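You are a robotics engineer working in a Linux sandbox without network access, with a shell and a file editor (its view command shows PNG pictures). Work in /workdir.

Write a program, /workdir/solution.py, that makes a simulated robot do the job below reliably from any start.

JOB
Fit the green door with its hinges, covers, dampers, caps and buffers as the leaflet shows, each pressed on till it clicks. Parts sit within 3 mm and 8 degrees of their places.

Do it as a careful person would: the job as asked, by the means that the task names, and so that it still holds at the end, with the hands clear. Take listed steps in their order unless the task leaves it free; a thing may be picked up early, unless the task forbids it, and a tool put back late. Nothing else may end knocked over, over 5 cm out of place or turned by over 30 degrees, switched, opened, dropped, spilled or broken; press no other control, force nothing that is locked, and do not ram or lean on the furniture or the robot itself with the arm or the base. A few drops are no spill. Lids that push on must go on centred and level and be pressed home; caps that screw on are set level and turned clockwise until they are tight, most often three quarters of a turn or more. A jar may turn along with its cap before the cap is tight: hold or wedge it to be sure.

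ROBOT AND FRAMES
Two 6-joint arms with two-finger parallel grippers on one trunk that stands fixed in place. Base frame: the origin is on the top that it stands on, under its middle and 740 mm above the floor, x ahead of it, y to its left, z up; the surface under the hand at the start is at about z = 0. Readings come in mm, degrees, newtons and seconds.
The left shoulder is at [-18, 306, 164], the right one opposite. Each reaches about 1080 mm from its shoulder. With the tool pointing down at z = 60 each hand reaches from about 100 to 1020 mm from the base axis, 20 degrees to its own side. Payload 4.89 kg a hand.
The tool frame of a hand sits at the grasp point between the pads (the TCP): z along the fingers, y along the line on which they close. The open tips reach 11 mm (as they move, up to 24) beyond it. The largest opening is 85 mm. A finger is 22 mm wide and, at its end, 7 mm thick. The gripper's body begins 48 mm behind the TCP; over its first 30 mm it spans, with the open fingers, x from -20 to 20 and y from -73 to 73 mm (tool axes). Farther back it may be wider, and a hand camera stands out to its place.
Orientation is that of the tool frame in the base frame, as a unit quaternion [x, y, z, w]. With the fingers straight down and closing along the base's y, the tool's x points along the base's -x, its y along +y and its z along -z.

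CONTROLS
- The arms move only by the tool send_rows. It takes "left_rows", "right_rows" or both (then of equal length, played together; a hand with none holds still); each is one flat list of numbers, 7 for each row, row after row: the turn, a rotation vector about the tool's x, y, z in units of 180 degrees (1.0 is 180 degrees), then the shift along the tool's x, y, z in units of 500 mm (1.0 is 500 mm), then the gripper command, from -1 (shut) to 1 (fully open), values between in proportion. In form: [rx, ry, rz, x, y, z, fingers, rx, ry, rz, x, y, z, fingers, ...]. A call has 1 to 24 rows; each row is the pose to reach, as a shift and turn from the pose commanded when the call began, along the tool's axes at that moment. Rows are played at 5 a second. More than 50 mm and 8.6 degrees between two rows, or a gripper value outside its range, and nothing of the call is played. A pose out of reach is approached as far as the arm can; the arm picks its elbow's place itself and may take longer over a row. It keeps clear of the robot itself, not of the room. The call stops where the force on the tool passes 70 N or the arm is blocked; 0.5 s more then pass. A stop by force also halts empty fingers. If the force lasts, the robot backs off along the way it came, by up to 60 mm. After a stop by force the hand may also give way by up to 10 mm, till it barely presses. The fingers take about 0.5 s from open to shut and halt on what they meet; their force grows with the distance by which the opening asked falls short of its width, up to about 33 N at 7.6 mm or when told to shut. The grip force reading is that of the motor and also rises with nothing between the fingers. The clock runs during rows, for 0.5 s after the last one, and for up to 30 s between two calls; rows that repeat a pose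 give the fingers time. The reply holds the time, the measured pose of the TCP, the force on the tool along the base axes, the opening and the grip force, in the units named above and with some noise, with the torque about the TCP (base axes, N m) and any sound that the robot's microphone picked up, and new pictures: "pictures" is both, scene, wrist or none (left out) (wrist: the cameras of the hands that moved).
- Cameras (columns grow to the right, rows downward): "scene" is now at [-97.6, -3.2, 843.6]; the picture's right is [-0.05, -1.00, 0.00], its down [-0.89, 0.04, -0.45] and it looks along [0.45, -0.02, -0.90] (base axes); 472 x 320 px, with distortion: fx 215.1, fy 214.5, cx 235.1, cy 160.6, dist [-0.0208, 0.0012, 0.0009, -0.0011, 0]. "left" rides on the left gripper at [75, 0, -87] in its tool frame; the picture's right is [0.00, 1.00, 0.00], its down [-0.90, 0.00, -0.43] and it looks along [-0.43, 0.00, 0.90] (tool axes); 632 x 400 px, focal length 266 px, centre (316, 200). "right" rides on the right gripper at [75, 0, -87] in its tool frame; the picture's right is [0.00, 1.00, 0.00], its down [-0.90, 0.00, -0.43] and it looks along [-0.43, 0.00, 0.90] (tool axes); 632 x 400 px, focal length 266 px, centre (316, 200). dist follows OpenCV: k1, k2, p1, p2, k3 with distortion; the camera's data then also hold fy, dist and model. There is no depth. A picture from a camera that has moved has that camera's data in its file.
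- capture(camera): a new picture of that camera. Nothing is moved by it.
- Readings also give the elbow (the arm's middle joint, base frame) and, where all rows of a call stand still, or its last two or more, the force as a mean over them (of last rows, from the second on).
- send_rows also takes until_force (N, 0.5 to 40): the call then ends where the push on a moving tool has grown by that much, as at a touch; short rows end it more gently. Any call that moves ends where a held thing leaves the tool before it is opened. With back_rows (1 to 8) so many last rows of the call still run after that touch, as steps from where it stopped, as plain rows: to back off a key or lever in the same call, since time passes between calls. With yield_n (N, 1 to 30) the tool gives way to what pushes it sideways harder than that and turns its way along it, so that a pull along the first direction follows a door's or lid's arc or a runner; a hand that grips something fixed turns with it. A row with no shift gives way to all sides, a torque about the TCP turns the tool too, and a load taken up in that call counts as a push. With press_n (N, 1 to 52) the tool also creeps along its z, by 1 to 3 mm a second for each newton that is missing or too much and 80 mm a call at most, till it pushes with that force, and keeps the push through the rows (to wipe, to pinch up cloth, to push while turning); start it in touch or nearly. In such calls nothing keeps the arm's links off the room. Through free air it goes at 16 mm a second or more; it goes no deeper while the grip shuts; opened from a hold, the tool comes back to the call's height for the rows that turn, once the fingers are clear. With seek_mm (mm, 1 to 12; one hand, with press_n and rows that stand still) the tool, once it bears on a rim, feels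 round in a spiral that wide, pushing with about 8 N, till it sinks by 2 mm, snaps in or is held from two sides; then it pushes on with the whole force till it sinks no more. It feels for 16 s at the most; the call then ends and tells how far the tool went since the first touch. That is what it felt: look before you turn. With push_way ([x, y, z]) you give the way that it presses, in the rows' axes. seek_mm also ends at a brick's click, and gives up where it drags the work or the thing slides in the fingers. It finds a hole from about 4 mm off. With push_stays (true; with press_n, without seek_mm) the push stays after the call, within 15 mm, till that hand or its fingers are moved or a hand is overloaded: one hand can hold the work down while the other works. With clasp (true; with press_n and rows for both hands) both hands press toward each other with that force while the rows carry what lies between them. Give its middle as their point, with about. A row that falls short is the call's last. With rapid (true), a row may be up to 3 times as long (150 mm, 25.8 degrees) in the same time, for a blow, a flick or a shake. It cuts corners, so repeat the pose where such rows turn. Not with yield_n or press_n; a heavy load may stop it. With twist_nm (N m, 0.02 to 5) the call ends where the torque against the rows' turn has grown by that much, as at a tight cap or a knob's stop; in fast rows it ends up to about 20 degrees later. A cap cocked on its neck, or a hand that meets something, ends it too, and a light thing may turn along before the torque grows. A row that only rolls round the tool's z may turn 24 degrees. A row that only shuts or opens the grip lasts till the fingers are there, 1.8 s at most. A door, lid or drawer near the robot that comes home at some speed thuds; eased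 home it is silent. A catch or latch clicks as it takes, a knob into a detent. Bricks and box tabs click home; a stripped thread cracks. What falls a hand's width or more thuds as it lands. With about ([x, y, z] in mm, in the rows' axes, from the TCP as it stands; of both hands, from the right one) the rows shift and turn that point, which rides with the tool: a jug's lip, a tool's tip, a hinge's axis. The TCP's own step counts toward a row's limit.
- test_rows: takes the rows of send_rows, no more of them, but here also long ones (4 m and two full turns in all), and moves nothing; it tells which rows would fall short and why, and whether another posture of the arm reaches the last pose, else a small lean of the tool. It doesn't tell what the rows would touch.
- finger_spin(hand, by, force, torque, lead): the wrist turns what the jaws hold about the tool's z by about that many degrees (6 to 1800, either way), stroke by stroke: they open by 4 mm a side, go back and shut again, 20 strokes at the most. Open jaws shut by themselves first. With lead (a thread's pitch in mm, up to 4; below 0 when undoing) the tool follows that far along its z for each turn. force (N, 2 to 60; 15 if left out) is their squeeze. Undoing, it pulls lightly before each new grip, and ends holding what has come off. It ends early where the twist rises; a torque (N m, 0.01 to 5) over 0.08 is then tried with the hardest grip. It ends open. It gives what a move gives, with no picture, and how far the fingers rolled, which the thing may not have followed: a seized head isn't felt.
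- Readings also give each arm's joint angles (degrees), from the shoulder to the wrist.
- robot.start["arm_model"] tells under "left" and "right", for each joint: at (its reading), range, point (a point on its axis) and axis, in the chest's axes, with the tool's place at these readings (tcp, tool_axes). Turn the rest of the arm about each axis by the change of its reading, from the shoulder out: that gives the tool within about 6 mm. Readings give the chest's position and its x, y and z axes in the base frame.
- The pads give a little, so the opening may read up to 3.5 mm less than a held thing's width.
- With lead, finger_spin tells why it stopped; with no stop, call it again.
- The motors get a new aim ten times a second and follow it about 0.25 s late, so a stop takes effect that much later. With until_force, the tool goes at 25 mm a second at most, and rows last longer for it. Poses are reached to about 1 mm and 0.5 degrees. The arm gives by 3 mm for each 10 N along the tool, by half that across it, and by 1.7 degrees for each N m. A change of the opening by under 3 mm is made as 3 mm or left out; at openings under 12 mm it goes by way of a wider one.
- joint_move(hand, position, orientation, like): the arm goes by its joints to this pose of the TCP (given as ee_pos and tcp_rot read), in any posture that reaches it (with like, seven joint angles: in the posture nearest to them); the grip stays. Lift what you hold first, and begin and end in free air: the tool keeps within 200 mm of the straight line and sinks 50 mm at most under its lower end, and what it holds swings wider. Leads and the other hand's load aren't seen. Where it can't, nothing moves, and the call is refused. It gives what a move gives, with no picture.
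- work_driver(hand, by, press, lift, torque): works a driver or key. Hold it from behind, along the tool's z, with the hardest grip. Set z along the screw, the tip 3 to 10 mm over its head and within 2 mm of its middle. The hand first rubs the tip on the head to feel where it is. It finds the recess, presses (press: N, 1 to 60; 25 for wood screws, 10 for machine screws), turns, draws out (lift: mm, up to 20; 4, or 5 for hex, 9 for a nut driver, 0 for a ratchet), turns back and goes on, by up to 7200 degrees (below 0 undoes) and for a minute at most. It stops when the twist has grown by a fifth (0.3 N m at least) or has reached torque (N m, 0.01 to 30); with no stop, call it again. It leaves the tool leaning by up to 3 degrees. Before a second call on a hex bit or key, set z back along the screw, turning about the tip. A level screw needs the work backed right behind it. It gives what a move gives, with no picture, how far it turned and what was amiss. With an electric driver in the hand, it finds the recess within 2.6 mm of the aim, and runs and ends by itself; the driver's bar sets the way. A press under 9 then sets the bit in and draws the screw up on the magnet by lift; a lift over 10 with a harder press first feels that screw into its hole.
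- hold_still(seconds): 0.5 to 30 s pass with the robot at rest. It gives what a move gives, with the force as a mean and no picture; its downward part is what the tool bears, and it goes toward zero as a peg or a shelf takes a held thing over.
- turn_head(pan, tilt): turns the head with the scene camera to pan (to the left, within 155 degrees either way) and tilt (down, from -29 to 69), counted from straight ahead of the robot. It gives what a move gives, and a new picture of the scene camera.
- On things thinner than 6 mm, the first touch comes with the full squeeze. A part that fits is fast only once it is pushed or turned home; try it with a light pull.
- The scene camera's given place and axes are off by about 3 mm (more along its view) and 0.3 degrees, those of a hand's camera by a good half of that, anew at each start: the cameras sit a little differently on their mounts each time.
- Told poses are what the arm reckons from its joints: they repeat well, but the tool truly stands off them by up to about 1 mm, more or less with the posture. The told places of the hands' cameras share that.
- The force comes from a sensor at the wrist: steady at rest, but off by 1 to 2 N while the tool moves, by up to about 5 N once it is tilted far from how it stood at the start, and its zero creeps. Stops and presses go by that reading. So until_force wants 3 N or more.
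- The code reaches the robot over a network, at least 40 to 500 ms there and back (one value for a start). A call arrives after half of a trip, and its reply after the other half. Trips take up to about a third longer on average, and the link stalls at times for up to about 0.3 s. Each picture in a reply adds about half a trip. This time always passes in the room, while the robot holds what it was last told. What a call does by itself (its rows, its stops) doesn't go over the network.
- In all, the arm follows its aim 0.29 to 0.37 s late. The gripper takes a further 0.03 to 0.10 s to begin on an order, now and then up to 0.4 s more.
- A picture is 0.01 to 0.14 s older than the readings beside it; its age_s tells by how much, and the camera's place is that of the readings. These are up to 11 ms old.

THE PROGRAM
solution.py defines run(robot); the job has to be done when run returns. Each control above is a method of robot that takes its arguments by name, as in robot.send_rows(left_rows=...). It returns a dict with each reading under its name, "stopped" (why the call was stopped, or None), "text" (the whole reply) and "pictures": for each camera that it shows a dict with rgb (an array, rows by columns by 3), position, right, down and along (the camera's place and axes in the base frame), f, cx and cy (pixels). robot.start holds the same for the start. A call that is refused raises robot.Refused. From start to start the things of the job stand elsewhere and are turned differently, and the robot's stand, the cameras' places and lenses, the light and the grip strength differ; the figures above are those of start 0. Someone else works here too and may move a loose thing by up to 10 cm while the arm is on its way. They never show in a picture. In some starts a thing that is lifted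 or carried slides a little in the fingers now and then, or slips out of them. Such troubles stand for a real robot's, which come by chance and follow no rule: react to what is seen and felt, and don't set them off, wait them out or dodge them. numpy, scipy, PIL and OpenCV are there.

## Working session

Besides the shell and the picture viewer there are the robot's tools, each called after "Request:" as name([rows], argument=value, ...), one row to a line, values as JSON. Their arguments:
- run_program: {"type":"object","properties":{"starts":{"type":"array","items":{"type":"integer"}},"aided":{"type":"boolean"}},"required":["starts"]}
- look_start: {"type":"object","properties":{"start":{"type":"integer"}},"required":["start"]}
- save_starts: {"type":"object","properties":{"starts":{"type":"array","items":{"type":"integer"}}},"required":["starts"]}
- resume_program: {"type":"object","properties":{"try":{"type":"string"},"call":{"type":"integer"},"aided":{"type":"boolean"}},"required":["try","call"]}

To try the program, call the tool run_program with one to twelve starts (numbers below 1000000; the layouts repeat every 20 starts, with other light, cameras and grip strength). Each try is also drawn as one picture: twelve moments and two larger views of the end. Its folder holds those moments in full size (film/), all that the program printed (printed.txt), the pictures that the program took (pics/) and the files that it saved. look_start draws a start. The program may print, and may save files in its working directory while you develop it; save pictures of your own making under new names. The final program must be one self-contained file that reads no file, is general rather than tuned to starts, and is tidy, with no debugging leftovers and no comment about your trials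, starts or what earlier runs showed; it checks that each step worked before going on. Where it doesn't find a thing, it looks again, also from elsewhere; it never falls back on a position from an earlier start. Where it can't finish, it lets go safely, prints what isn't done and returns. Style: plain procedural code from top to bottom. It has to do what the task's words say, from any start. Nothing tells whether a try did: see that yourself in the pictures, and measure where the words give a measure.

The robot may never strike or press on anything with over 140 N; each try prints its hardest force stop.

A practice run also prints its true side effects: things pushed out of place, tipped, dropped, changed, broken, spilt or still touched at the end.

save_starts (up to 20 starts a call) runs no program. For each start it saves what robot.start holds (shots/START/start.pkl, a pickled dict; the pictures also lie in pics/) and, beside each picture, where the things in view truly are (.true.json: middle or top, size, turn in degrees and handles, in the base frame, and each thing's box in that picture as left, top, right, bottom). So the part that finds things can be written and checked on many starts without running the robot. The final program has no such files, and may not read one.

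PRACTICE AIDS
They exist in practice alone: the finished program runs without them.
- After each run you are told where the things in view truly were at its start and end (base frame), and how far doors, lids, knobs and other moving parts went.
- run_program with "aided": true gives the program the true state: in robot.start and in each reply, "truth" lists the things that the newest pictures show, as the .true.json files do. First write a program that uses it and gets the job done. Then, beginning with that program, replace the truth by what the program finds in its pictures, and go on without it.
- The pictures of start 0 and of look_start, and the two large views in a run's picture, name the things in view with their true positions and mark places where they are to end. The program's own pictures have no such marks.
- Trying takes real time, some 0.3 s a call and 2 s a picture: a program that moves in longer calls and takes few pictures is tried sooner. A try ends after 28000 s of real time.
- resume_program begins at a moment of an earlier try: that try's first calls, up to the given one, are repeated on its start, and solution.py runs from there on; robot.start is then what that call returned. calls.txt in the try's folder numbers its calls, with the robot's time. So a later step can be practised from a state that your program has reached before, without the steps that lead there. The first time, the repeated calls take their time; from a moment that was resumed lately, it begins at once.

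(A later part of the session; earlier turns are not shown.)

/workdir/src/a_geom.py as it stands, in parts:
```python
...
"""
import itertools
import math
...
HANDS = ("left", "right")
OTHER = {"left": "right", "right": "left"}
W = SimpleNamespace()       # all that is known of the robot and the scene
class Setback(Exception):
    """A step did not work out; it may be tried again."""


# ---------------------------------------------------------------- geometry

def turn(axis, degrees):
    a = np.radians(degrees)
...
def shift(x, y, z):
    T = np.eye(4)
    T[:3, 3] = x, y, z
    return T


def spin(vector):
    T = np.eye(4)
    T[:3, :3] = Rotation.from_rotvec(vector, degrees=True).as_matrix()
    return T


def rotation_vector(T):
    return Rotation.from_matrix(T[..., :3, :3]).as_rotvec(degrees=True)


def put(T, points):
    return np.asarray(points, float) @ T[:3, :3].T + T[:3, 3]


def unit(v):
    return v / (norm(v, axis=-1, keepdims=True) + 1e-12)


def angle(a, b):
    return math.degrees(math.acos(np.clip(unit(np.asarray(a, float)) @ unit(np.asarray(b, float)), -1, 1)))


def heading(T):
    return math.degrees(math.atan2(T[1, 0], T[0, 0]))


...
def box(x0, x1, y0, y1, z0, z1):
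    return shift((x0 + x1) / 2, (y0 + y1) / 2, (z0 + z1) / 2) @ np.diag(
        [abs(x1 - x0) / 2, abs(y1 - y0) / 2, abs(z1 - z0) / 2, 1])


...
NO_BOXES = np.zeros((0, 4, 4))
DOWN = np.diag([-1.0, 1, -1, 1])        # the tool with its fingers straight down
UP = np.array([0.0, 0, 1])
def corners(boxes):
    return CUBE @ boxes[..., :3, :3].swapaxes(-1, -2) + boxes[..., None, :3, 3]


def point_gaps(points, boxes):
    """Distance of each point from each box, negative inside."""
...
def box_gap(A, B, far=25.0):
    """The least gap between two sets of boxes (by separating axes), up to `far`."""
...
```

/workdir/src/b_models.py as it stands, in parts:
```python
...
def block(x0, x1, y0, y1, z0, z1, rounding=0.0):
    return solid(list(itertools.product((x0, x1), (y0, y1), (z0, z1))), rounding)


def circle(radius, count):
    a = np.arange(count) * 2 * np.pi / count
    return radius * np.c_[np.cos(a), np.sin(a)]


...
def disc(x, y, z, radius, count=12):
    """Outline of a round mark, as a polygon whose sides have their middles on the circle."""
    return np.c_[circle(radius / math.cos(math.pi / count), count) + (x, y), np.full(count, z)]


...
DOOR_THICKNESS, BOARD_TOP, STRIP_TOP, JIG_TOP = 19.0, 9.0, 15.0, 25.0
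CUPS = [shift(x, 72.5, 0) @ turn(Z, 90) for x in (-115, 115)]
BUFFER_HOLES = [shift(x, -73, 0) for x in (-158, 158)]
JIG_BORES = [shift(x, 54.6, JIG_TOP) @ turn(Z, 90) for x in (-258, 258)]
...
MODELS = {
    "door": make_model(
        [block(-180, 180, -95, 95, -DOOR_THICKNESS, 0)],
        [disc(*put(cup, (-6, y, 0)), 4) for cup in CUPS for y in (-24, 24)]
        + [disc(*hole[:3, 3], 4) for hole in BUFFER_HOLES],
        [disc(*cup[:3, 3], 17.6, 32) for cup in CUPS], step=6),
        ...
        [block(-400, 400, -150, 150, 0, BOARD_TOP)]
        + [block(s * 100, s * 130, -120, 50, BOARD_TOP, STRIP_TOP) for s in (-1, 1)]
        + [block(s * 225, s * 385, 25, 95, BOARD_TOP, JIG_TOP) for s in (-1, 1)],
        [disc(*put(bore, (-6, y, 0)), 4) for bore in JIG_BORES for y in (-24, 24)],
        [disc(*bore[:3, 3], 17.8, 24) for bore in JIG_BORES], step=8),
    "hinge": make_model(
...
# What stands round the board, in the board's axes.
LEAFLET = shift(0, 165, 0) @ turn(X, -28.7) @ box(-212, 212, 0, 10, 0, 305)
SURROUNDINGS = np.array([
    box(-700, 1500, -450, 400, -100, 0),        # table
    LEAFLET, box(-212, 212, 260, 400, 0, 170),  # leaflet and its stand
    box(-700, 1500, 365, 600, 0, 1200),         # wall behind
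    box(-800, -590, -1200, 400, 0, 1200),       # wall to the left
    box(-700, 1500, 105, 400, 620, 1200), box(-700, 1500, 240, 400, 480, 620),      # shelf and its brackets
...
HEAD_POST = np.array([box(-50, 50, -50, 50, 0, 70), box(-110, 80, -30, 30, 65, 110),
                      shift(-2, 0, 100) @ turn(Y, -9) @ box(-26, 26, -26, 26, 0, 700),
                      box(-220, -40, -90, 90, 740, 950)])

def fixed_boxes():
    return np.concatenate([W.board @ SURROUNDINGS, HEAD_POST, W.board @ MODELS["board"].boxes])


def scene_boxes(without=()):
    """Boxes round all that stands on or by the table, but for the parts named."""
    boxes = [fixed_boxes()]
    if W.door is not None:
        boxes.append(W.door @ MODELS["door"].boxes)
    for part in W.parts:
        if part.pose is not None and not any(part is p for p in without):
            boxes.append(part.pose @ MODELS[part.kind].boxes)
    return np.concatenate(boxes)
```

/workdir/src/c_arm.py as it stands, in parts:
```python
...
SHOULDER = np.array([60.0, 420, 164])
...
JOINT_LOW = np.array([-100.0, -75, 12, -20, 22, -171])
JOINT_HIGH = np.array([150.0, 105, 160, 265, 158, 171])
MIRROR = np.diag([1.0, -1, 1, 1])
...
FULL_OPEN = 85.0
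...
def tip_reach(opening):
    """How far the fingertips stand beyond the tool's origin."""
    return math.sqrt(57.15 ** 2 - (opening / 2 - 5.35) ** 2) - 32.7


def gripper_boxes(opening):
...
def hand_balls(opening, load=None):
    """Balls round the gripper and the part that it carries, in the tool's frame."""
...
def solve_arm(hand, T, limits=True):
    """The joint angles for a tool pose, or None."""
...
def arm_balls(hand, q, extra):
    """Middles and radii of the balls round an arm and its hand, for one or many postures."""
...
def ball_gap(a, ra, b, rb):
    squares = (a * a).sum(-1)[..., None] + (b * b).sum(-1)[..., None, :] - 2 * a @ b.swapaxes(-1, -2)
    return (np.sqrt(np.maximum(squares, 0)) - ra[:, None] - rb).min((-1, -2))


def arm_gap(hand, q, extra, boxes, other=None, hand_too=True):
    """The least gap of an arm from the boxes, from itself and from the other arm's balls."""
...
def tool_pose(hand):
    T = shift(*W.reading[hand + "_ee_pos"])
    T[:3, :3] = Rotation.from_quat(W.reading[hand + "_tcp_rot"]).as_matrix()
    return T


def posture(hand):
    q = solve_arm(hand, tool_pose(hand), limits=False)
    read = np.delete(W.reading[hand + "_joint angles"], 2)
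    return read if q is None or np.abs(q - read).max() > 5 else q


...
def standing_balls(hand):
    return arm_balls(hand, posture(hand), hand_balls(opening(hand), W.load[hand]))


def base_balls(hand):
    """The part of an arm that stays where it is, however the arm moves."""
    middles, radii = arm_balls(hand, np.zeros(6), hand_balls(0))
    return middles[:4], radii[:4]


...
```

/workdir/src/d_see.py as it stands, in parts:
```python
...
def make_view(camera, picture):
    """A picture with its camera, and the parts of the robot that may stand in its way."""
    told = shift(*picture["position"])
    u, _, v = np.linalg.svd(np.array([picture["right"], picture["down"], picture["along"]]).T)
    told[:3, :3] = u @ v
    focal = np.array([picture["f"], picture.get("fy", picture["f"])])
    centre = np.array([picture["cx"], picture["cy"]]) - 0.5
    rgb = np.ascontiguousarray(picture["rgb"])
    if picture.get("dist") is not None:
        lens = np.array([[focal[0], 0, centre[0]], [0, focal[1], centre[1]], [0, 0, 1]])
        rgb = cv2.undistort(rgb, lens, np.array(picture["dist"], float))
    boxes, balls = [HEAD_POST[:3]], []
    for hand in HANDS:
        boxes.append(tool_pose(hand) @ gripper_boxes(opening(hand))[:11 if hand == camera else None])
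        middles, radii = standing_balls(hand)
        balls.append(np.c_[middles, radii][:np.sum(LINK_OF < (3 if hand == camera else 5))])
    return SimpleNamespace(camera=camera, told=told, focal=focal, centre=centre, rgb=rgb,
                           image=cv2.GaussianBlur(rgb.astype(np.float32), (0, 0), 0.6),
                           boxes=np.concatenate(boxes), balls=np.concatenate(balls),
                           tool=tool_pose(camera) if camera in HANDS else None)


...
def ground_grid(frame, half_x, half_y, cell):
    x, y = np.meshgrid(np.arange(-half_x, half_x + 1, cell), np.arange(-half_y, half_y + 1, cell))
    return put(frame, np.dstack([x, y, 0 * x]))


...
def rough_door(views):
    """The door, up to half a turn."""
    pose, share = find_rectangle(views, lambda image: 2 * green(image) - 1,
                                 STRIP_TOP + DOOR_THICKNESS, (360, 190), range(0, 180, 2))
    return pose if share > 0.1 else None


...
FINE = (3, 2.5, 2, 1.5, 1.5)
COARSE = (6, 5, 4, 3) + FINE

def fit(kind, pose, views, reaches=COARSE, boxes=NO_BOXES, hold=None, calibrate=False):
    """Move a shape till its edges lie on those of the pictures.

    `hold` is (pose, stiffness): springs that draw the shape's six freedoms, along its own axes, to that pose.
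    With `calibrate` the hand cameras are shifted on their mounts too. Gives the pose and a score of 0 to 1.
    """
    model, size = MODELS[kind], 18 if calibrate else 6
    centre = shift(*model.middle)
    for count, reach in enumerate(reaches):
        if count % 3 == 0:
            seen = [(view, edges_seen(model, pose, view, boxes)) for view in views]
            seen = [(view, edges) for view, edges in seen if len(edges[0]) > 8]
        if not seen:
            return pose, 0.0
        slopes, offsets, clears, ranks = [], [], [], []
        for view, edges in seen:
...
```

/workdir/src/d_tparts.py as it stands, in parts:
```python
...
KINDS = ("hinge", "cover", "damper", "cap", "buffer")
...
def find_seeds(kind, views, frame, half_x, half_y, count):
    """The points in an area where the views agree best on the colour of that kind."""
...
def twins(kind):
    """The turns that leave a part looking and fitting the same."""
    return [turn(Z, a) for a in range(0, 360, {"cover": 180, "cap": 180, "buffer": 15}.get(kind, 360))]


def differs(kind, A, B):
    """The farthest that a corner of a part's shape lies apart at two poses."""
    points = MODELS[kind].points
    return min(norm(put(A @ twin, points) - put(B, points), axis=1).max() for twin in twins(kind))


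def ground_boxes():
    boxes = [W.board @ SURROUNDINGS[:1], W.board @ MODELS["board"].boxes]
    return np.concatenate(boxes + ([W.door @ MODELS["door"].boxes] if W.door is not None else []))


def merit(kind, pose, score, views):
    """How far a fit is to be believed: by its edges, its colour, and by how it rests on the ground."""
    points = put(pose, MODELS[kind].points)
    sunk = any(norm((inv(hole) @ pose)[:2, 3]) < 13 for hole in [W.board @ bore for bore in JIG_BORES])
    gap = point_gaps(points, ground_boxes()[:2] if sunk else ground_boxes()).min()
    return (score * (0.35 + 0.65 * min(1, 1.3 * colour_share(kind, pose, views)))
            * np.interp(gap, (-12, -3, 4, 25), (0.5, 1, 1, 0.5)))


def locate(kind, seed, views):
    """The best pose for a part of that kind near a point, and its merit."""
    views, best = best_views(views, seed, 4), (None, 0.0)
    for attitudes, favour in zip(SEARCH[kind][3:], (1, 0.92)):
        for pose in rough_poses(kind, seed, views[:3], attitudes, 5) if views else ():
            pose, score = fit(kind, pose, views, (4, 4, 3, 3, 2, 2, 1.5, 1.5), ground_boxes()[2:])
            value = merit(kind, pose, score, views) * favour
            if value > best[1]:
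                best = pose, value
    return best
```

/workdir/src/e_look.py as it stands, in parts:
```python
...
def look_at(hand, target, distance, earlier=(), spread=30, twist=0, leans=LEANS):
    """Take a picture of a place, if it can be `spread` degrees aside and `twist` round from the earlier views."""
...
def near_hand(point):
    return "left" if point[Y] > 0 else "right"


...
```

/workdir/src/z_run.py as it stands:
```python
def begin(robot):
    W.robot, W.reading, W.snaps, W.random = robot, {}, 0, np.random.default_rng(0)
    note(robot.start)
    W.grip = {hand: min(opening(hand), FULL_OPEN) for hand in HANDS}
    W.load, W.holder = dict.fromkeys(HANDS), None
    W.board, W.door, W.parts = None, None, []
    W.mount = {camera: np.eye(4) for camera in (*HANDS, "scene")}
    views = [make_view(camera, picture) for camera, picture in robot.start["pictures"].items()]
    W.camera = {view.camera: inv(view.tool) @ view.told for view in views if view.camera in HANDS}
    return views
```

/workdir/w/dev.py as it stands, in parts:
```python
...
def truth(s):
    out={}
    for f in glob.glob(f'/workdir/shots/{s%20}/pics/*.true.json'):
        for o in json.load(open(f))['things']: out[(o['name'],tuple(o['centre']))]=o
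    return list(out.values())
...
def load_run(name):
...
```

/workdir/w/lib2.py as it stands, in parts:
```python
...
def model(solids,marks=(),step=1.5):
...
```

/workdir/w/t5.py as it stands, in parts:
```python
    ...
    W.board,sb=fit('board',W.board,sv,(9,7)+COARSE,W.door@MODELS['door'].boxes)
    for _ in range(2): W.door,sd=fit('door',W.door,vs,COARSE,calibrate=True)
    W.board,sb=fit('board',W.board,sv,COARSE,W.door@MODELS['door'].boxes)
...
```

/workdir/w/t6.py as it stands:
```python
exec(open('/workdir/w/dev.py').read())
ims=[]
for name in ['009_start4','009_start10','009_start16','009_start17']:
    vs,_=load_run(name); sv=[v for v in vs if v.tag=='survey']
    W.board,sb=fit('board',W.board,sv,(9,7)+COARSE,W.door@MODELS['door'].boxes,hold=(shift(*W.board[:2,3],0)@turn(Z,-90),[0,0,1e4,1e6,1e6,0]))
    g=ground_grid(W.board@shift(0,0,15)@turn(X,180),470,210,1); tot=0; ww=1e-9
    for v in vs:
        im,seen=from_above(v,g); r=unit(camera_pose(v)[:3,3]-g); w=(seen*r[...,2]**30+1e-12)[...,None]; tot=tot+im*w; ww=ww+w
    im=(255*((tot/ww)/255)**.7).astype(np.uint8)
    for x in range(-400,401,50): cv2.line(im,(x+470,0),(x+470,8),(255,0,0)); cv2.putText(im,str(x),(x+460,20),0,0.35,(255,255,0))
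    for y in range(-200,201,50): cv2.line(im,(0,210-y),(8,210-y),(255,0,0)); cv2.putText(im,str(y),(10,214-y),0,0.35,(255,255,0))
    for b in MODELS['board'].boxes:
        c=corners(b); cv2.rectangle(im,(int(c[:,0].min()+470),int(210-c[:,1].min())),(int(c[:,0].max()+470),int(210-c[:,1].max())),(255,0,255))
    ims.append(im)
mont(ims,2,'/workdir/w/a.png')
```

View /workdir/w/a.png

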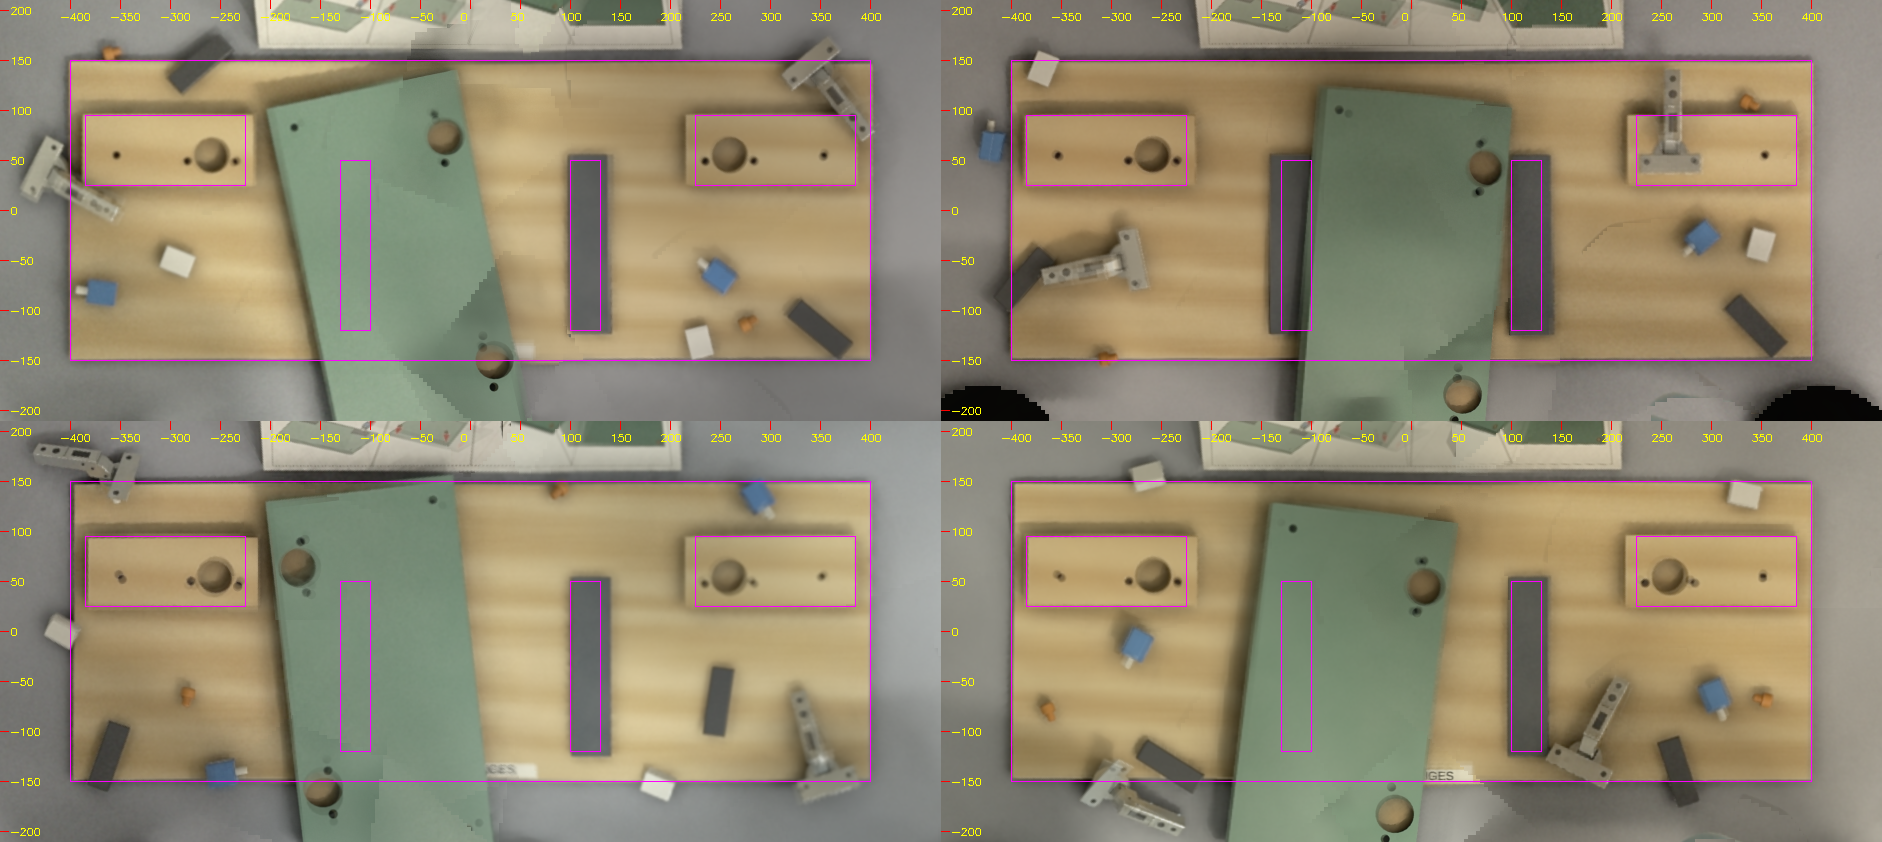

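```bash
cd /workdir; python3 - <<'E'
p='src/b_models.py'; s=open(p).read()
s=s.replace("block(s * 100, s * 130, -120, 50, BOARD_TOP, STRIP_TOP)","block(s * 100, s * 140, -125, 55, BOARD_TOP, STRIP_TOP)")
s=s.replace("block(s * 225, s * 385, 25, 95,","block(s * 215, s * 385, 25, 95,")
s=s.replace("for bore in JIG_BORES for y in (-24, 24)],","for bore in JIG_BORES for y in (-24, 24)]\n        + [disc(x, 55, JIG_TOP, 4) for x in (-353, 353)],")
s=s.replace("LEAFLET = shift(0, 165, 0)","LEAFLET = shift(0, 163, 0)")
s=s.replace('''def fixed_boxes():
    return np.concatenate([W.board @ SURROUNDINGS, HEAD_POST, W.board @ MODELS["board"].boxes])
''','''# The board with the wide bores of its jigs left open.
BOARD_BOXES = np.array(
    [*MODELS["board"].boxes[:3]]
    + [box(s * x0, s * x1, y0, y1, BOARD_TOP, z) for s in (-1, 1) for x0, x1, y0, y1, z in (
        (215, 240, 25, 95, JIG_TOP), (276, 385, 25, 95, JIG_TOP), (240, 276, 25, 36.6, JIG_TOP),
        (240, 276, 72.6, 95, JIG_TOP), (240, 276, 36, 73, JIG_TOP - 13))]
    + [bore @ turn(Z, a) @ box(17.8, 26, -8, 8, -13, 0) for bore in JIG_BORES for a in range(0, 360, 30) if a % 90])

# Where each kind of part belongs on the door.
SEATS = {
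    "hinge": CUPS,
    "cover": [cup @ shift(-8.5, 0, 4) for cup in CUPS],
    "damper": [cup @ shift(34, 0, 23.5) for cup in CUPS],
    "cap": [cup @ shift(67, 0, 19) for cup in CUPS],
    "buffer": BUFFER_HOLES,
}


def assembly():
    """The door and the parts that are fast on it, as one shape."""
    pieces = [(MODELS["door"], np.eye(4))] + [(MODELS[p.kind], p.seat) for p in W.parts if p.seat is not None]
    whole = SimpleNamespace(middle=MODELS["door"].middle, at=np.concatenate([put(T, m.at) for m, T in pieces]))
    whole.solids = [SimpleNamespace(planes=s.planes @ inv(T)) for m, T in pieces for s in m.solids]
    for name in "along", "n1", "n2":
        setattr(whole, name, np.concatenate([getattr(m, name) @ T[:3, :3].T for m, T in pieces]))
    for name in "style", "rounding":
        setattr(whole, name, np.concatenate([getattr(m, name) for m, _ in pieces]))
    return whole


def fixed_boxes():
    return np.concatenate([W.board @ SURROUNDINGS, HEAD_POST, W.board @ BOARD_BOXES])


def part_boxes(parts):
    return np.concatenate([NO_BOXES] + [p.pose @ MODELS[p.kind].boxes for p in parts if p.pose is not None])
''')
s=s[:s.index("def scene_boxes")]+'''def scene_boxes(without=None):
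    """Boxes round all that stands on or by the table, but for the part named."""
    door = NO_BOXES if W.door is None else W.door @ MODELS["door"].boxes
    return np.concatenate([fixed_boxes(), door, part_boxes(p for p in W.parts if p is not without)])
'''
open(p,'w').write(s)
p='src/d_see.py'; s=open(p).read()
s=s.replace("def fit(kind, pose,","def fit(model, pose,").replace("model, size = MODELS[kind], 18 if calibrate else 6\n    centre = shift(*model.middle)","size, centre = 18 if calibrate else 6, shift(*model.middle)")
s=s.replace('''    return SimpleNamespace(camera=camera,''','''    for hand in HANDS:
        if W.load[hand] is not None:
            boxes.append(tool_pose(hand) @ W.load[hand].in_hand @ MODELS[W.load[hand].kind].boxes)
    return SimpleNamespace(camera=camera, bare=np.concatenate(boxes[:3]),''')
open(p,'w').write(s)
p='src/d_tparts.py'; s=open(p).read()
s=s.replace("fit(kind, pose, views,","fit(MODELS[kind], pose, views,")
s=s.replace('''    boxes = [W.board @ SURROUNDINGS[:1], W.board @ MODELS["board"].boxes]
    return np.concatenate(boxes + ([W.door @ MODELS["door"].boxes] if W.door is not None else []))
''','''    return np.concatenate([W.board @ SURROUNDINGS[:1], W.board @ BOARD_BOXES, W.door @ MODELS["door"].boxes])
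''')
s=s.replace('''    points = put(pose, MODELS[kind].points)
    sunk = any(norm((inv(hole) @ pose)[:2, 3]) < 13 for hole in [W.board @ bore for bore in JIG_BORES])
    gap = point_gaps(points, ground_boxes()[:2] if sunk else ground_boxes()).min()
''','''    holes = [W.board @ bore for bore in JIG_BORES] + [W.door @ hole for hole in CUPS + BUFFER_HOLES]
    gap = point_gaps(put(pose, MODELS[kind].at), np.concatenate([ground_boxes(), fitted_boxes()])).min()
    if any(norm((inv(hole) @ pose)[:3, 3]) < 12 for hole in holes):
        gap = max(gap, 0)
''')
s=s.replace('''def merit(''','''def fitted_boxes():
    return part_boxes(p for p in W.parts if p.seat is not None)


def merit(''')
s=s.replace("ground_boxes()[2:])","blinds())")
s=s.replace('''def merit(''','''def blinds():
    """What may hide a loose part, apart from the robot."""
    return np.concatenate([ground_boxes()[2:], fitted_boxes()])


def merit(''')
open(p,'w').write(s)
E
sed -i "s/fit('board'/fit(MODELS['board']/g; s/fit('door'/fit(MODELS['door']/g" w/t5.py w/t6.py
cat >> src/e_look.py <<'E'


def resting_door(pose):
    """How the door lies at that place: its pose with height and tilt set right, and the points that bear it."""
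    frame = shift(*pose[:2, 3], 0) @ turn(Z, heading(pose))
    under = ground_grid(frame, 180, 95, 5).reshape(-1, 3)
    heights, on_board = np.zeros(len(under)), put(inv(W.board), under)
    for low, high in ((c.min(0), c.max(0)) for c in corners(MODELS["board"].boxes)):
        inside = ((on_board > low) & (on_board < high))[:, :2].all(1)
        heights[inside] = np.maximum(heights[inside], high[Z])
    plane = np.c_[put(inv(frame), under)[:, :2], np.ones(len(under))]
    a, b, c = linprog((0, 0, 1), -plane, -heights, bounds=(None, None)).x
    rest = shift(0, 0, c + DOOR_THICKNESS) @ frame @ spin(np.degrees([b, -a, 0]))
    if angle(rest[:3, Z], pose[:3, Z]) < 0.7 and abs(rest[Z, 3] - pose[Z, 3]) < 4:
        return rest, plane[plane @ (a, b, c) - heights < 0.25, :2]
    gaps = put(pose, plane * (1, 1, -DOOR_THICKNESS))[:, Z] - heights
    return pose, plane[gaps < gaps.min() + 1, :2]


def set_door(pose):
    W.door = pose
    for part in W.parts:
        if part.seat is not None:
            part.pose = pose @ part.seat


LEVEL = (0, 0, 1e5, 1e7, 1e7, 0)        # springs that keep a thing's height and tilt


def find_door(views):
    """Find the door anew in views from high up; tells whether it was found."""
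    rough = rough_door(views)
    if rough is None:
        return False
    whole = assembly()
    fits = [fit(whole, rough @ turn(Z, a), views, (12, 9) + COARSE) for a in (0, 180)]
    pose, score = max(fits, key=lambda found: found[1])
    set_door(fit(whole, pose, views, FINE, hold=(resting_door(pose)[0], LEVEL))[0])
    return score > 0.3


def calibrate(views):
    """Learn from near views of the door how the hands' cameras truly sit."""
    for hand in HANDS[::-1]:
        cup = min((put(W.door, cup[:3, 3]) for cup in CUPS), key=lambda p: norm(p - W.shoulder[hand]))
        near = []
        for distance in 140, 140, 140, 200:
            near.append(look_at(hand, cup, distance, near, 40, 60))
        views = views + near
    pose, _ = fit(MODELS["door"], W.door, views, calibrate=True)
    pose, score = fit(MODELS["door"], pose, views, hold=(resting_door(pose)[0], LEVEL), calibrate=True)
    set_door(pose)
    return score


def track_door(views):
    """Take the door's place from near views of it. Tells how far it was off; looks round if it has gone."""
    loose = part_boxes(p for p in W.parts if p.seat is None)
    pose, score = fit(assembly(), W.door, views, (9,) + COARSE, loose, (W.door, np.multiply(LEVEL, 0.1)))
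    if score < 0.42:
        raise DoorMoved(f"the door is not where it was ({score:.2f})")
    off = differs("door", pose, W.door)
    set_door(pose)
    return off


def new_part(kind, pose):
    return SimpleNamespace(kind=kind, pose=pose, in_hand=None, seat=None)


def middle_of(part):
    return put(part.pose, MODELS[part.kind].middle)


def spot_parts(kind, views, frame, half_x, half_y, count):
    """The likeliest poses of parts of that kind in an area, apart from those that are known."""
    found = []
    for seed in find_seeds(kind, views, frame, half_x, half_y, count + 2 + 2 * (kind != "hinge")):
        if point_gaps(seed, part_boxes(W.parts)).min(initial=99) > 4:
            found.append(locate(kind, seed, views))
    poses = []
    for pose, value in sorted(found, key=lambda f: -f[1]):
        taken = np.concatenate([part_boxes(W.parts)] + [other @ MODELS[kind].boxes for other in poses])
        if value > 0.27 and box_gap(pose @ MODELS[kind].boxes, taken) > -4:
            poses.append(pose)
    return poses[:count]


def find_parts(views):
    """Give a place to each part that has none, as far as these views show one."""
    for kind in "damper", "hinge", "cover", "cap", "buffer":
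        lost = [p for p in W.parts if p.kind == kind and p.pose is None and p.in_hand is None]
        if lost:
            for part, pose in zip(lost, spot_parts(kind, views, W.board @ shift(0, -40, 0), 540, 290, len(lost))):
                part.pose = pose
E
python3 - <<'E'
p='/workdir/src/a_geom.py'; s=open(p).read()
s=s.replace('''may be tried again."""
''','''may be tried again."""


class DoorMoved(Setback):
    """The door has to be found anew."""
''')
open(p,'w').write(s)
p='/workdir/src/z_run.py'; s=open(p).read()
s=s.replace("    W.mount =","    W.shoulder = {'left': SHOULDER, 'right': put(MIRROR, SHOULDER)}\n    W.mount =").replace("'",'"')
open(p,'w').write(s)
E
cat > src/f_plan.py <<'E'
# ---------------------------------------------------------------- planning

# The ways to take each kind: the axis along which the fingers close, the slab between the two faces,
# the area of a firm hold, the best place for its middle, and a cost.
GRIPS = {
    "hinge": [(Y, box(19, 83, -8, 8, 8.5, 21.5), 250, (31, 0, 15), 0)],
    "cover": [(Y, box(-11, 11, -34.5, 34.5, -4, 3.5), 110, (0, 0, 1), 0),
              (X, box(-11.5, 11.5, -34, 34, -2, 3.5), 90, (0, 0, 1), 2)],
    "damper": [(Y, box(-13, 13, -11.5, 11.5, -10, 10), 290, (0, 0, 3), 0),
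               (X, box(-25, 14, -3, 3, 1.5, 7.5), 36, (-5.5, 0, 4.5), 12),
               (Z, box(-13, 13, -11, 11, -10.5, 10.5), 330, (0, 0, 0), 14)],
    "cap": [(Y, box(-14.5, 14.5, -11.2, 11.2, -6, 5.5), 180, (0, 0, 1), 0),
            (X, box(-15, 15, -11, 11, 0, 5.5), 110, (0, 0, 3), 8),
            (Z, box(-14.5, 14.5, -11, 11, -6, 6), 330, (0, 0, 0), 14)],
    "buffer": [(Y, box(-0.5, 0.5, -6.8, 6.8, 0, 9), 6.5, (0, 0, 4.5), 0)],
}
# Where a fingertip presses each kind home, and how far above its seat the hand stops to look.
PRESS_SPOTS = {"hinge": (-9, 0, 2), "cover": (-1, 0, 4), "damper": (0, 0, 10.5), "cap": (0, 0, 6), "buffer": (0, 0, 9)}
HOVER = {"hinge": 28, "cover": 26, "damper": 26, "cap": 26, "buffer": 24}
DOOR_WEIGHT, HOLD_FORCE, PRESS_FORCE = 7.0, 32.0, 34.0
BACK_OFF = 45.0


@functools.cache
def grasps(kind):
    """All grasps of a kind: tool poses in the part's frame, widths and costs."""
    poses, widths, costs = [], [], []
    for axis, slab, enough, aim, extra in GRIPS[kind]:
        half = np.diag(slab)[:3]
        across, width = np.eye(3)[axis], 2 * half[axis]
        counts = [1 if k == axis else max(1, round(3 * half[k])) for k in range(3)]
        face = put(slab, list(itertools.product(*((2 * np.arange(n) + 1) / n - 1 for n in counts))))
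        cell = 8 * half.prod() / width / len(face)
        for degrees in range(0, 360, 15):
            way = turn(axis, degrees)[:3, (axis + 1) % 3]
            side = np.cross(across, way)
            ahead, aside = (face - aim) @ way, (face - aim) @ side
            for offset in np.arange(-45, 55, 1.5 if kind == "buffer" else 3.0):
                beside = np.abs(aside - offset) < 10.2
                for short in np.r_[-4:6:1.0, 6:17:2.0] if beside.any() else ():
                    tips = ahead[beside].max() - short
                    held = beside & (ahead < tips - 0.5) & (ahead > tips - 30)
                    share = held.sum() * cell / enough
                    if share > 0.45:
                        off_centre = norm(face[held].mean(0) - aim)
                        for flip in (1, -1):
                            T = shift(*(aim + offset * side + (tips - tip_reach(width)) * way))
                            T[:3, :3] = np.c_[flip * side, flip * across, way]
                            poses.append(T)
                            widths.append(width)
                            costs.append(extra + 25 * max(0, 1 - share) + 0.25 * off_centre + 0.1 * abs(offset)
                                         + 0.3 * max(0, 1.5 - tips + ahead[held].mean()) + 0.05 * abs(short))
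    return np.array(poses), np.array(widths), np.array(costs)


def tilt_cost(axes_z):
    tilt = np.degrees(np.arccos(np.clip(-axes_z, -1, 1)))
    return np.where(tilt < 68, tilt / 8 + (tilt / 22) ** 2, np.inf)


def shortfall(gap, least, wanted):
    """A cost from 0, at the wanted gap, to 1 at the least one, and endless below that."""
    return np.inf if gap < least else (max(0.0, wanted - gap) / (wanted - least)) ** 2


def boxes_near(boxes, point, distance):
    return boxes[point_gaps(point, boxes) < distance]


def room_cost(tool, width, gapes, boxes):
    """How tight it is for the gripper to come to a pose and to open or shut there; and the gape to use."""
    shut = gripper_boxes(width)
    tight = 12 * shortfall(min(box_gap(tool @ shut[:10], boxes, 3), box_gap(tool @ shut[10:], boxes, 9) - 6), 0.7, 2.2)
    best = np.inf, None
    for gape, cost in gapes if tight < np.inf else ():
        gape = min(width + gape, FULL_OPEN)
        wide = gripper_boxes(gape)[:10]
        swept = np.concatenate([wide, gripper_boxes((width + gape) / 2)[:10:5]]
                               + [shift(0, 0, -back) @ wide for back in (15, 35)])
        best = min(best, (cost + 12 * shortfall(box_gap(tool @ swept, boxes, 3), 0.5, 2.2), gape), key=lambda b: b[0])
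        if best[0] < cost + 2:
            break
    return tight + best[0], best[1]


def reach_cost(hand, poses, extra, boxes, other=None):
    """How awkward these tool poses are for an arm; endless if it can't take one of them."""
    postures = [solve_arm(hand, T) for T in poses]
    if any(q is None for q in postures) or np.ptp(postures, axis=0).max() > 45:
        return np.inf
    q = np.array(postures)
    gap = arm_gap(hand, q, extra, boxes, other or base_balls(OTHER[hand]), hand_too=False).min()
    limit = np.minimum(q - JOINT_LOW, JOINT_HIGH - q).min()
    return 8 * shortfall(gap, 8, 30) + 4 * shortfall(limit, 2, 15)


def way_out(part, tool, boxes):
    """A free way for the hand with the part, as a shift: up, back along the tool, or first aside."""
    load = np.concatenate([part.pose @ MODELS[part.kind].boxes, tool @ gripper_boxes(0)[10:]])
    above_it = boxes[corners(boxes)[:, :, Z].max(1) > corners(load)[:, :, Z].min() + 14]
    start = min(box_gap(load, above_it), 1) - 1.5
    for way in (UP, unit(UP - tool[:3, Z]), -tool[:3, Z], unit(2 * UP - 3 * tool[:3, Z] * (1, 1, 0))):
        if all(box_gap(shift(*way * far) @ load, above_it, 3) > start for far in (6, 14, 24, 36, BACK_OFF)):
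            return way * BACK_OFF
    return None


def plan_carry(part, goals, hands=HANDS, boxes=None):
    """The best way to bring a part to one of the goals, each (pose, cost, seat or None); or None."""
    poses, widths, costs = grasps(part.kind)
    boxes = scene_boxes(part) if boxes is None else boxes
    pick_boxes, extra = boxes_near(boxes, middle_of(part), 230), hand_balls(50)
    lean = costs + tilt_cost(poses[:, :3, Z] @ part.pose[Z, :3])
    first = np.array([lean + tilt_cost(poses[:, :3, Z] @ goal[Z, :3]) + cost for goal, cost, _ in goals])
    tips = poses[:, None, :3, 3] + np.einsum("nij,nkj->nki", poses[:, :3, :3], np.array(
        [[(x, y * (w / 2 + 3), tip_reach(w) - 0.3) for x in (-10.7, 10.7) for y in (-1, 1)] for w in widths]))
    for rows, pose in [(slice(None), part.pose)] + [(k, goal[0]) for k, goal in enumerate(goals)]:
        usable = np.flatnonzero(np.isfinite(np.atleast_2d(first[rows])).any(0))
        gaps = point_gaps(put(pose, tips[usable]), boxes_near(boxes, pose[:3, 3], 90)).min((1, 2), initial=9)
        first[rows, usable] += np.where(gaps < 0.9, np.inf, 0)

    @functools.cache
    def pick_cost(k):
        cost, gape = room_cost(part.pose @ poses[k], widths[k], ((20, 0), (12, 3), (7, 8), (4, 16)), pick_boxes)
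        way = way_out(part, part.pose @ poses[k], pick_boxes) if cost < np.inf else None
        return (np.inf, None, None) if way is None else (cost, gape, way)

    @functools.cache
    def place_cost(k, j):
        return room_cost(goals[j][0] @ poses[k], widths[k], ((12, 0), (7, 2), (4, 6)),
                         boxes_near(boxes, goals[j][0][:3, 3], 230))

    known = {}

    def arm_cost(hand, tool, seat=None):
        key = hand, seat is None, *np.round(tool[:3, :3].ravel() * 8), *np.round(tool[:3, 3] / 25)
        if key not in known:
            way = [tool, shift(0, 0, BACK_OFF) @ tool, tool @ shift(0, 0, -BACK_OFF)]
            known[key] = reach_cost(hand, way, extra, boxes) + 3 * (near_hand(tool[:3, 3] - W.door[:3, 3]) != hand)
            if seat is not None and known[key] < np.inf:
                known[key] += plan_hold(hand, way, put(seat, PRESS_SPOTS[part.kind]))[0]
        return known[key]

    best, tries = SimpleNamespace(cost=np.inf), 0
    for j, k in zip(*np.unravel_index(np.argsort(first, axis=None), first.shape)):
        if first[j, k] >= best.cost or tries > 400:
            break
        goal, _, seat = goals[j]
        for hand in hands:
            cost = first[j, k] + arm_cost(hand, part.pose @ poses[k])
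            if cost < best.cost:
                cost += pick_cost(k)[0]
            if cost < best.cost:
                cost += arm_cost(hand, goal @ poses[k], seat)
            if cost < best.cost:
                tries += best.cost < np.inf
                cost += place_cost(k, j)[0]
            if cost < best.cost:
                best = SimpleNamespace(cost=cost, hand=hand, grasp=poses[k], width=widths[k], gape=pick_cost(k)[1],
                                       way=pick_cost(k)[2], goal=goal, seat=seat, release=place_cost(k, j)[1])
    return best if best.cost < np.inf else None


def seat_goals(kind, seats):
    """Goals for a part at these seats. A buffer may be let go with its stem only part of the way in."""
    heights = ((0, 0), (4, 2), (5.5, 6), (6.5, 11)) if kind == "buffer" else ((0, 0),)
    return [(W.door @ seat @ twin @ shift(0, 0, height), cost, seat @ twin)
            for seat in seats for twin in twins(kind)[::2 if kind == "buffer" else 1] for height, cost in heights]


def steadiness(spot, holds, force):
    """How far inside its bearing the load on the door stays, when it is held at points and pressed at a spot."""
    if W.bearing is None or differs("door", W.bearing[0], W.door) > 2:
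        points = resting_door(W.door)[1]
        W.bearing = W.door, ConvexHull(np.concatenate([points + c for c in circle(1, 4)])).equations
    loads = [(force * holds + push * spot[:2]) / (DOOR_WEIGHT + force + push) for push in (0, PRESS_FORCE)]
    return -(np.array(loads) @ W.bearing[1][:, :2].T + W.bearing[1][:, 2]).max((0, 2))


def fingertip_pose(point, yaw, lean=0.0, toward=0.0):
    """The tool with its shut fingertips on a point; its top leans that much toward a heading."""
    tilt = turn(Z, toward) @ turn(Y, lean) @ turn(Z, -toward)
    return shift(*point) @ tilt @ turn(Z, yaw) @ DOWN @ shift(0, 0, -tip_reach(0))


def plan_hold(worker, work_poses, spot):
    """Where the other hand is to hold the door while a spot of it is pressed: (cost, tool pose or None)."""
    if steadiness(spot, np.zeros((1, 2)), 0)[0] > 14:
        return 0, None
    hand, boxes, extra = OTHER[worker], scene_boxes(), hand_balls(0)
    middles, radii = arm_balls(worker, np.array([solve_arm(worker, T) for T in work_poses]), hand_balls(60))
    work = middles.reshape(-1, 3), np.tile(radii, len(work_poses))
    holds = ground_grid(np.eye(4), 150, 75, 25).reshape(-1, 3)
    margins, points = steadiness(spot, holds[:, :2], HOLD_FORCE), put(W.door, holds)
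    room = norm(points[:, None] - middles[0, -20:], axis=2).min(1)
    costs = (np.maximum(0, 28 - margins) / 3 + np.maximum(0, 230 - room) / 25
             + norm(points - W.shoulder[hand], axis=1) / 300)
    clear = point_gaps(points, np.concatenate([part_boxes(W.parts), W.door @ np.array(CUPS) @ box(-18, 18, -18, 18, 0, 1)]))
    costs[(margins < 3) | (room < 70) | (clear.min(1) < 30)] = np.inf
    best = np.inf, None
    for k in np.argsort(costs)[:14]:
        away = np.degrees(np.arctan2(*(points[k] - middles[0, -20])[1::-1]))
        for lean, yaw in itertools.product((0, 15, 30), range(0, 360, 45)):
            cost = costs[k] + lean / 8
            pose = fingertip_pose(points[k], away + yaw, lean, away)
            q = solve_arm(hand, pose) if cost + 0.5 < best[0] and (lean == 0 or yaw % 180 == 90) else None
            if q is not None:
                cost += 6 * shortfall(ball_gap(*arm_balls(hand, q, extra), *work), 16, 50) + abs(q[5]) / 400
            if q is not None and cost < best[0]:
                cost += reach_cost(hand, [pose, shift(0, 0, 30) @ pose], extra, boxes, base_balls(worker))
                if cost < best[0] and box_gap(shift(0, 0, 15) @ pose @ gripper_boxes(0), boxes) > 8:
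                    best = cost, pose
    return best


def plan_press(part, hands):
    """How a hand is to press on a part with its shut fingertips: (hand, tool pose at the touch), or None."""
    boxes, extra, best = scene_boxes(part), hand_balls(0), (np.inf, None)
    near = boxes_near(scene_boxes(), part.pose[:3, 3], 230)
    spot = put(part.pose, PRESS_SPOTS[part.kind])
    for hand, lean, yaw in itertools.product(hands, (0, 12, -12, 24, -24), range(0, 360, 15)):
        pose = shift(*spot) @ W.door @ shift(*-W.door[:3, 3] @ W.door[:3, :3]) @ fingertip_pose((0, 0, 0), yaw, lean, yaw + 90)
        q = solve_arm(hand, pose)
        if q is not None:
            cost = abs(lean) / 2 + np.abs(q - posture(hand)).max() / 40 + 3 * (near_hand(spot - W.door[:3, 3]) != hand)
            if cost < best[0]:
                cost += 8 * shortfall(box_gap(shift(0, 0, 4 + abs(lean) / 8) @ pose @ gripper_boxes(0), near), 0.3, 3)
            if cost < best[0]:
                way = [pose, shift(0, 0, 25) @ pose]
                cost += reach_cost(hand, way, extra, boxes, standing_balls(OTHER[hand]) if W.holder else None)
            if cost < best[0] and W.holder is None:
                cost += plan_hold(hand, way, put(inv(W.door), spot))[0]
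            if cost < best[0]:
                best = cost, (hand, pose)
    return best[1]
E
sed -i 's/^import itertools/import functools\nimport itertools/' src/a_geom.py; sed -i 's/W.board, W.door, W.parts = None, None, \[\]/W.board, W.door, W.bearing, W.parts = None, None, None, []/' src/z_run.py
cat > w/t7.py <<'E'
exec(open('/workdir/w/dev.py').read())
NAMES={'hinge':'cup hinge','cover':'cup cover','damper':'hinge damper','cap':'arm cap','buffer':'door buffer'}
def prep(name):
    vs,_=load_run(name); s=int(name.split('start')[1]); W.reading=pickle.load(open(f'/workdir/shots/{s%20}/start.pkl','rb'))
    sv=[v for v in vs if v.tag=='survey']; W.parts=[]; W.bearing=None
    level=shift(*W.board[:2,3],0)@turn(Z,heading(W.board))
    W.board,sb=fit(MODELS['board'],level,sv,(9,7)+COARSE,W.door@MODELS['door'].boxes,hold=(level,LEVEL))
    ok=find_door(sv)
    pose,s0=fit(MODELS['door'],W.door,vs,calibrate=True); rest,_=resting_door(pose)
    W.door,sd=fit(MODELS['door'],pose,vs,hold=(rest,LEVEL),calibrate=True)
    print(name,'door',ok,W.door[:3,3],round(heading(W.door),1),'tilt',round(angle(pose[:3,2],UP),2),round(angle(pose[:3,2],rest[:3,2]),2),'dz',round(pose[2,3]-rest[2,3],2),round(s0,2),round(sd,2),[np.r_[W.mount[h][:3,3],rotation_vector(W.mount[h])] for h in HANDS])
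    W.board,sb=fit(MODELS['board'],W.board,sv,FINE,W.door@MODELS['door'].boxes,hold=(level,LEVEL))
    W.parts=[new_part(k,None) for k in KINDS for _ in (0,1)]
    find_parts(sv); T=truth(s); out=[]
    for p in W.parts:
        if p.pose is None: out.append(p.kind+' LOST'); continue
        c=middle_of(p); tt=[o for o in T if o['name']==NAMES[p.kind]]; e=min([norm(c-o['centre']) for o in tt]+[99])
        out.append(f"{p.kind[:3]} {e:.1f}" if e<10 else f"{p.kind[:3]}? {c.round()}")
    print('  ',' | '.join(out))
    pickle.dump({k:getattr(W,k) for k in ('board','door','parts','mount','camera')},open(f'/workdir/w/state{s%20}.pkl','wb'))
for name in sys.argv[1:]: prep(name)
E
(python3 w/t7.py 008_start{0,1,2,3} 009_start4 > w/o1 &  python3 w/t7.py 009_start{8,10,12,16,17} > w/o2; wait); cat w/o1 w/o2
```

```text
008_start0 door True [329.22 -35.66  34.  ] 90.6 tilt 0.09 0.09 dz -1.51 0.66 0.63 [array([ 2.15, -1.07,  2.88, -0.22, -0.37, -0.14]), array([ 1.17, -1.8 , -0.93,  0.01, -0.15, -0.01])]
   hin 2.2 | hin 2.3 | cov 1.8 | cov 1.9 | dam 0.9 | dam 1.2 | cap 2.6 | cap 1.2 | buf? [174. 315.   5.] | buf 4.0
008_start1 door True [255.99  57.69  34.  ] -53.1 tilt 0.05 0.05 dz -0.62 0.71 0.7 [array([-0.58,  1.54, -0.46,  0.09, -0.02,  0.11]), array([ 0.41,  2.75,  1.38,  0.03,  0.07, -0.15])]
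   hin 1.3 | hin 1.4 | cov 1.2 | cov 0.9 | dam 1.1 | dam 1.2 | cap 0.7 | cap 0.8 | buf? [238. 350.  15.] | buf? [ 195. -273.   16.]
008_start2 door True [313.63  51.67  34.  ] 93.6 tilt 0.03 0.03 dz 0.52 0.64 0.64 [array([ 0.65, -0.09, -2.48,  0.  , -0.06,  0.1 ]), array([-1.39,  0.25,  1.36, -0.03, -0.17, -0.07])]
   hin 1.2 | hin 1.8 | cov 1.0 | cov 1.5 | dam 1.3 | dam 0.8 | cap 0.6 | cap 1.8 | buf 1.2 | buf 6.8
008_start3 door True [329.97  90.08  34.  ] -90.2 tilt 0.05 0.05 dz 0.02 0.66 0.66 [array([-0.28,  0.65, -0.38,  0.27, -0.08,  0.14]), array([ 1.33,  0.16, -1.83, -0.18, -0.24,  0.01])]
   hin 1.5 | hin 1.8 | cov 1.9 | cov 0.6 | dam 0.3 | dam 1.2 | cap 0.9 | cap 0.7 | buf? [266. 317.  13.] | buf 0.9
009_start4 door True [308.93 160.82  32.78] -168.4 tilt 2.38 0.59 dz -0.35 0.63 0.57 [array([-1.5 ,  1.86, -2.42, -0.02,  0.18,  0.21]), array([-0.47, -1.49, -2.19, -0.27, -0.45,  0.34])]
   hin 2.3 | hin 1.6 | cov 1.4 | cov 2.2 | dam 1.7 | dam 1.3 | cap 1.4 | cap 1.0 | buf? [ 251. -188.   16.] | buf 1.3
009_start8 door True [280.14  90.02  34.  ] -89.9 tilt 0.07 0.07 dz -0.9 0.66 0.65 [array([-0.13,  2.89, -0.73,  0.18, -0.05,  0.15]), array([-0.87, -2.38,  0.79, -0.13, -0.11,  0.14])]
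   hin 1.4 | hin 1.0 | cov 0.4 | cov 0.4 | dam 0.7 | dam 0.5 | cap 1.6 | cap 0.6 | buf? [158. 208.   9.] | buf? [ 170. -184.   16.]
009_start10 door True [248.34  -1.6   31.08] 175.2 tilt 1.89 0.04 dz -0.77 0.66 0.66 [array([-0.05,  0.07, -0.95, -0.07, -0.1 ,  0.26]), array([-0.14, -0.12, -3.14,  0.19,  0.18,  0.28])]
   hin 1.5 | hin 1.7 | cov 0.8 | cov 0.5 | dam 1.5 | dam 1.1 | cap 0.5 | cap 0.4 | buf? [166. 292.  15.] | buf 0.3
009_start12 door True [414.27  37.72  34.  ] -91.6 tilt 0.08 0.08 dz -0.48 0.69 0.68 [array([-0.29,  0.22,  4.3 ,  0.15,  0.03,  0.03]), array([ 0.91,  0.13, -0.47,  0.25,  0.26,  0.15])]
   hin 2.0 | hin 1.3 | cov 0.5 | cov 1.0 | dam 1.5 | dam 1.7 | cap 0.4 | cap 1.7 | buf? [237. 406.  16.] | buf 0.4
009_start16 door True [326.61 182.63  33.56] 6.4 tilt 2.42 0.61 dz -2.83 0.65 0.58 [array([-0.3 , -0.81, -1.29, -0.  ,  0.11,  0.09]), array([ 1.6 , -0.38,  0.02, -0.15, -0.08,  0.04])]
   hin 2.2 | hin? [523. 263.  38.] | cov? [241. 454.  15.] | cov 1.9 | dam 1.4 | dam 1.8 | cap 1.0 | cap? [366. 500.  14.] | buf? [299. 374.  18.] | buf 1.2
009_start17 door True [302.75  59.71  32.74] 173.3 tilt 2.42 0.45 dz -1.57 0.69 0.65 [array([-0.37, -1.25, -3.44,  0.14, -0.09, -0.04]), array([-2.35,  1.71,  3.02, -0.02,  0.05,  0.06])]
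   hin 1.8 | hin 0.8 | cov 0.9 | cov 1.0 | dam 0.6 | dam 0.5 | cap 1.8 | cap 0.5 | buf 1.0 | buf 1.4
```

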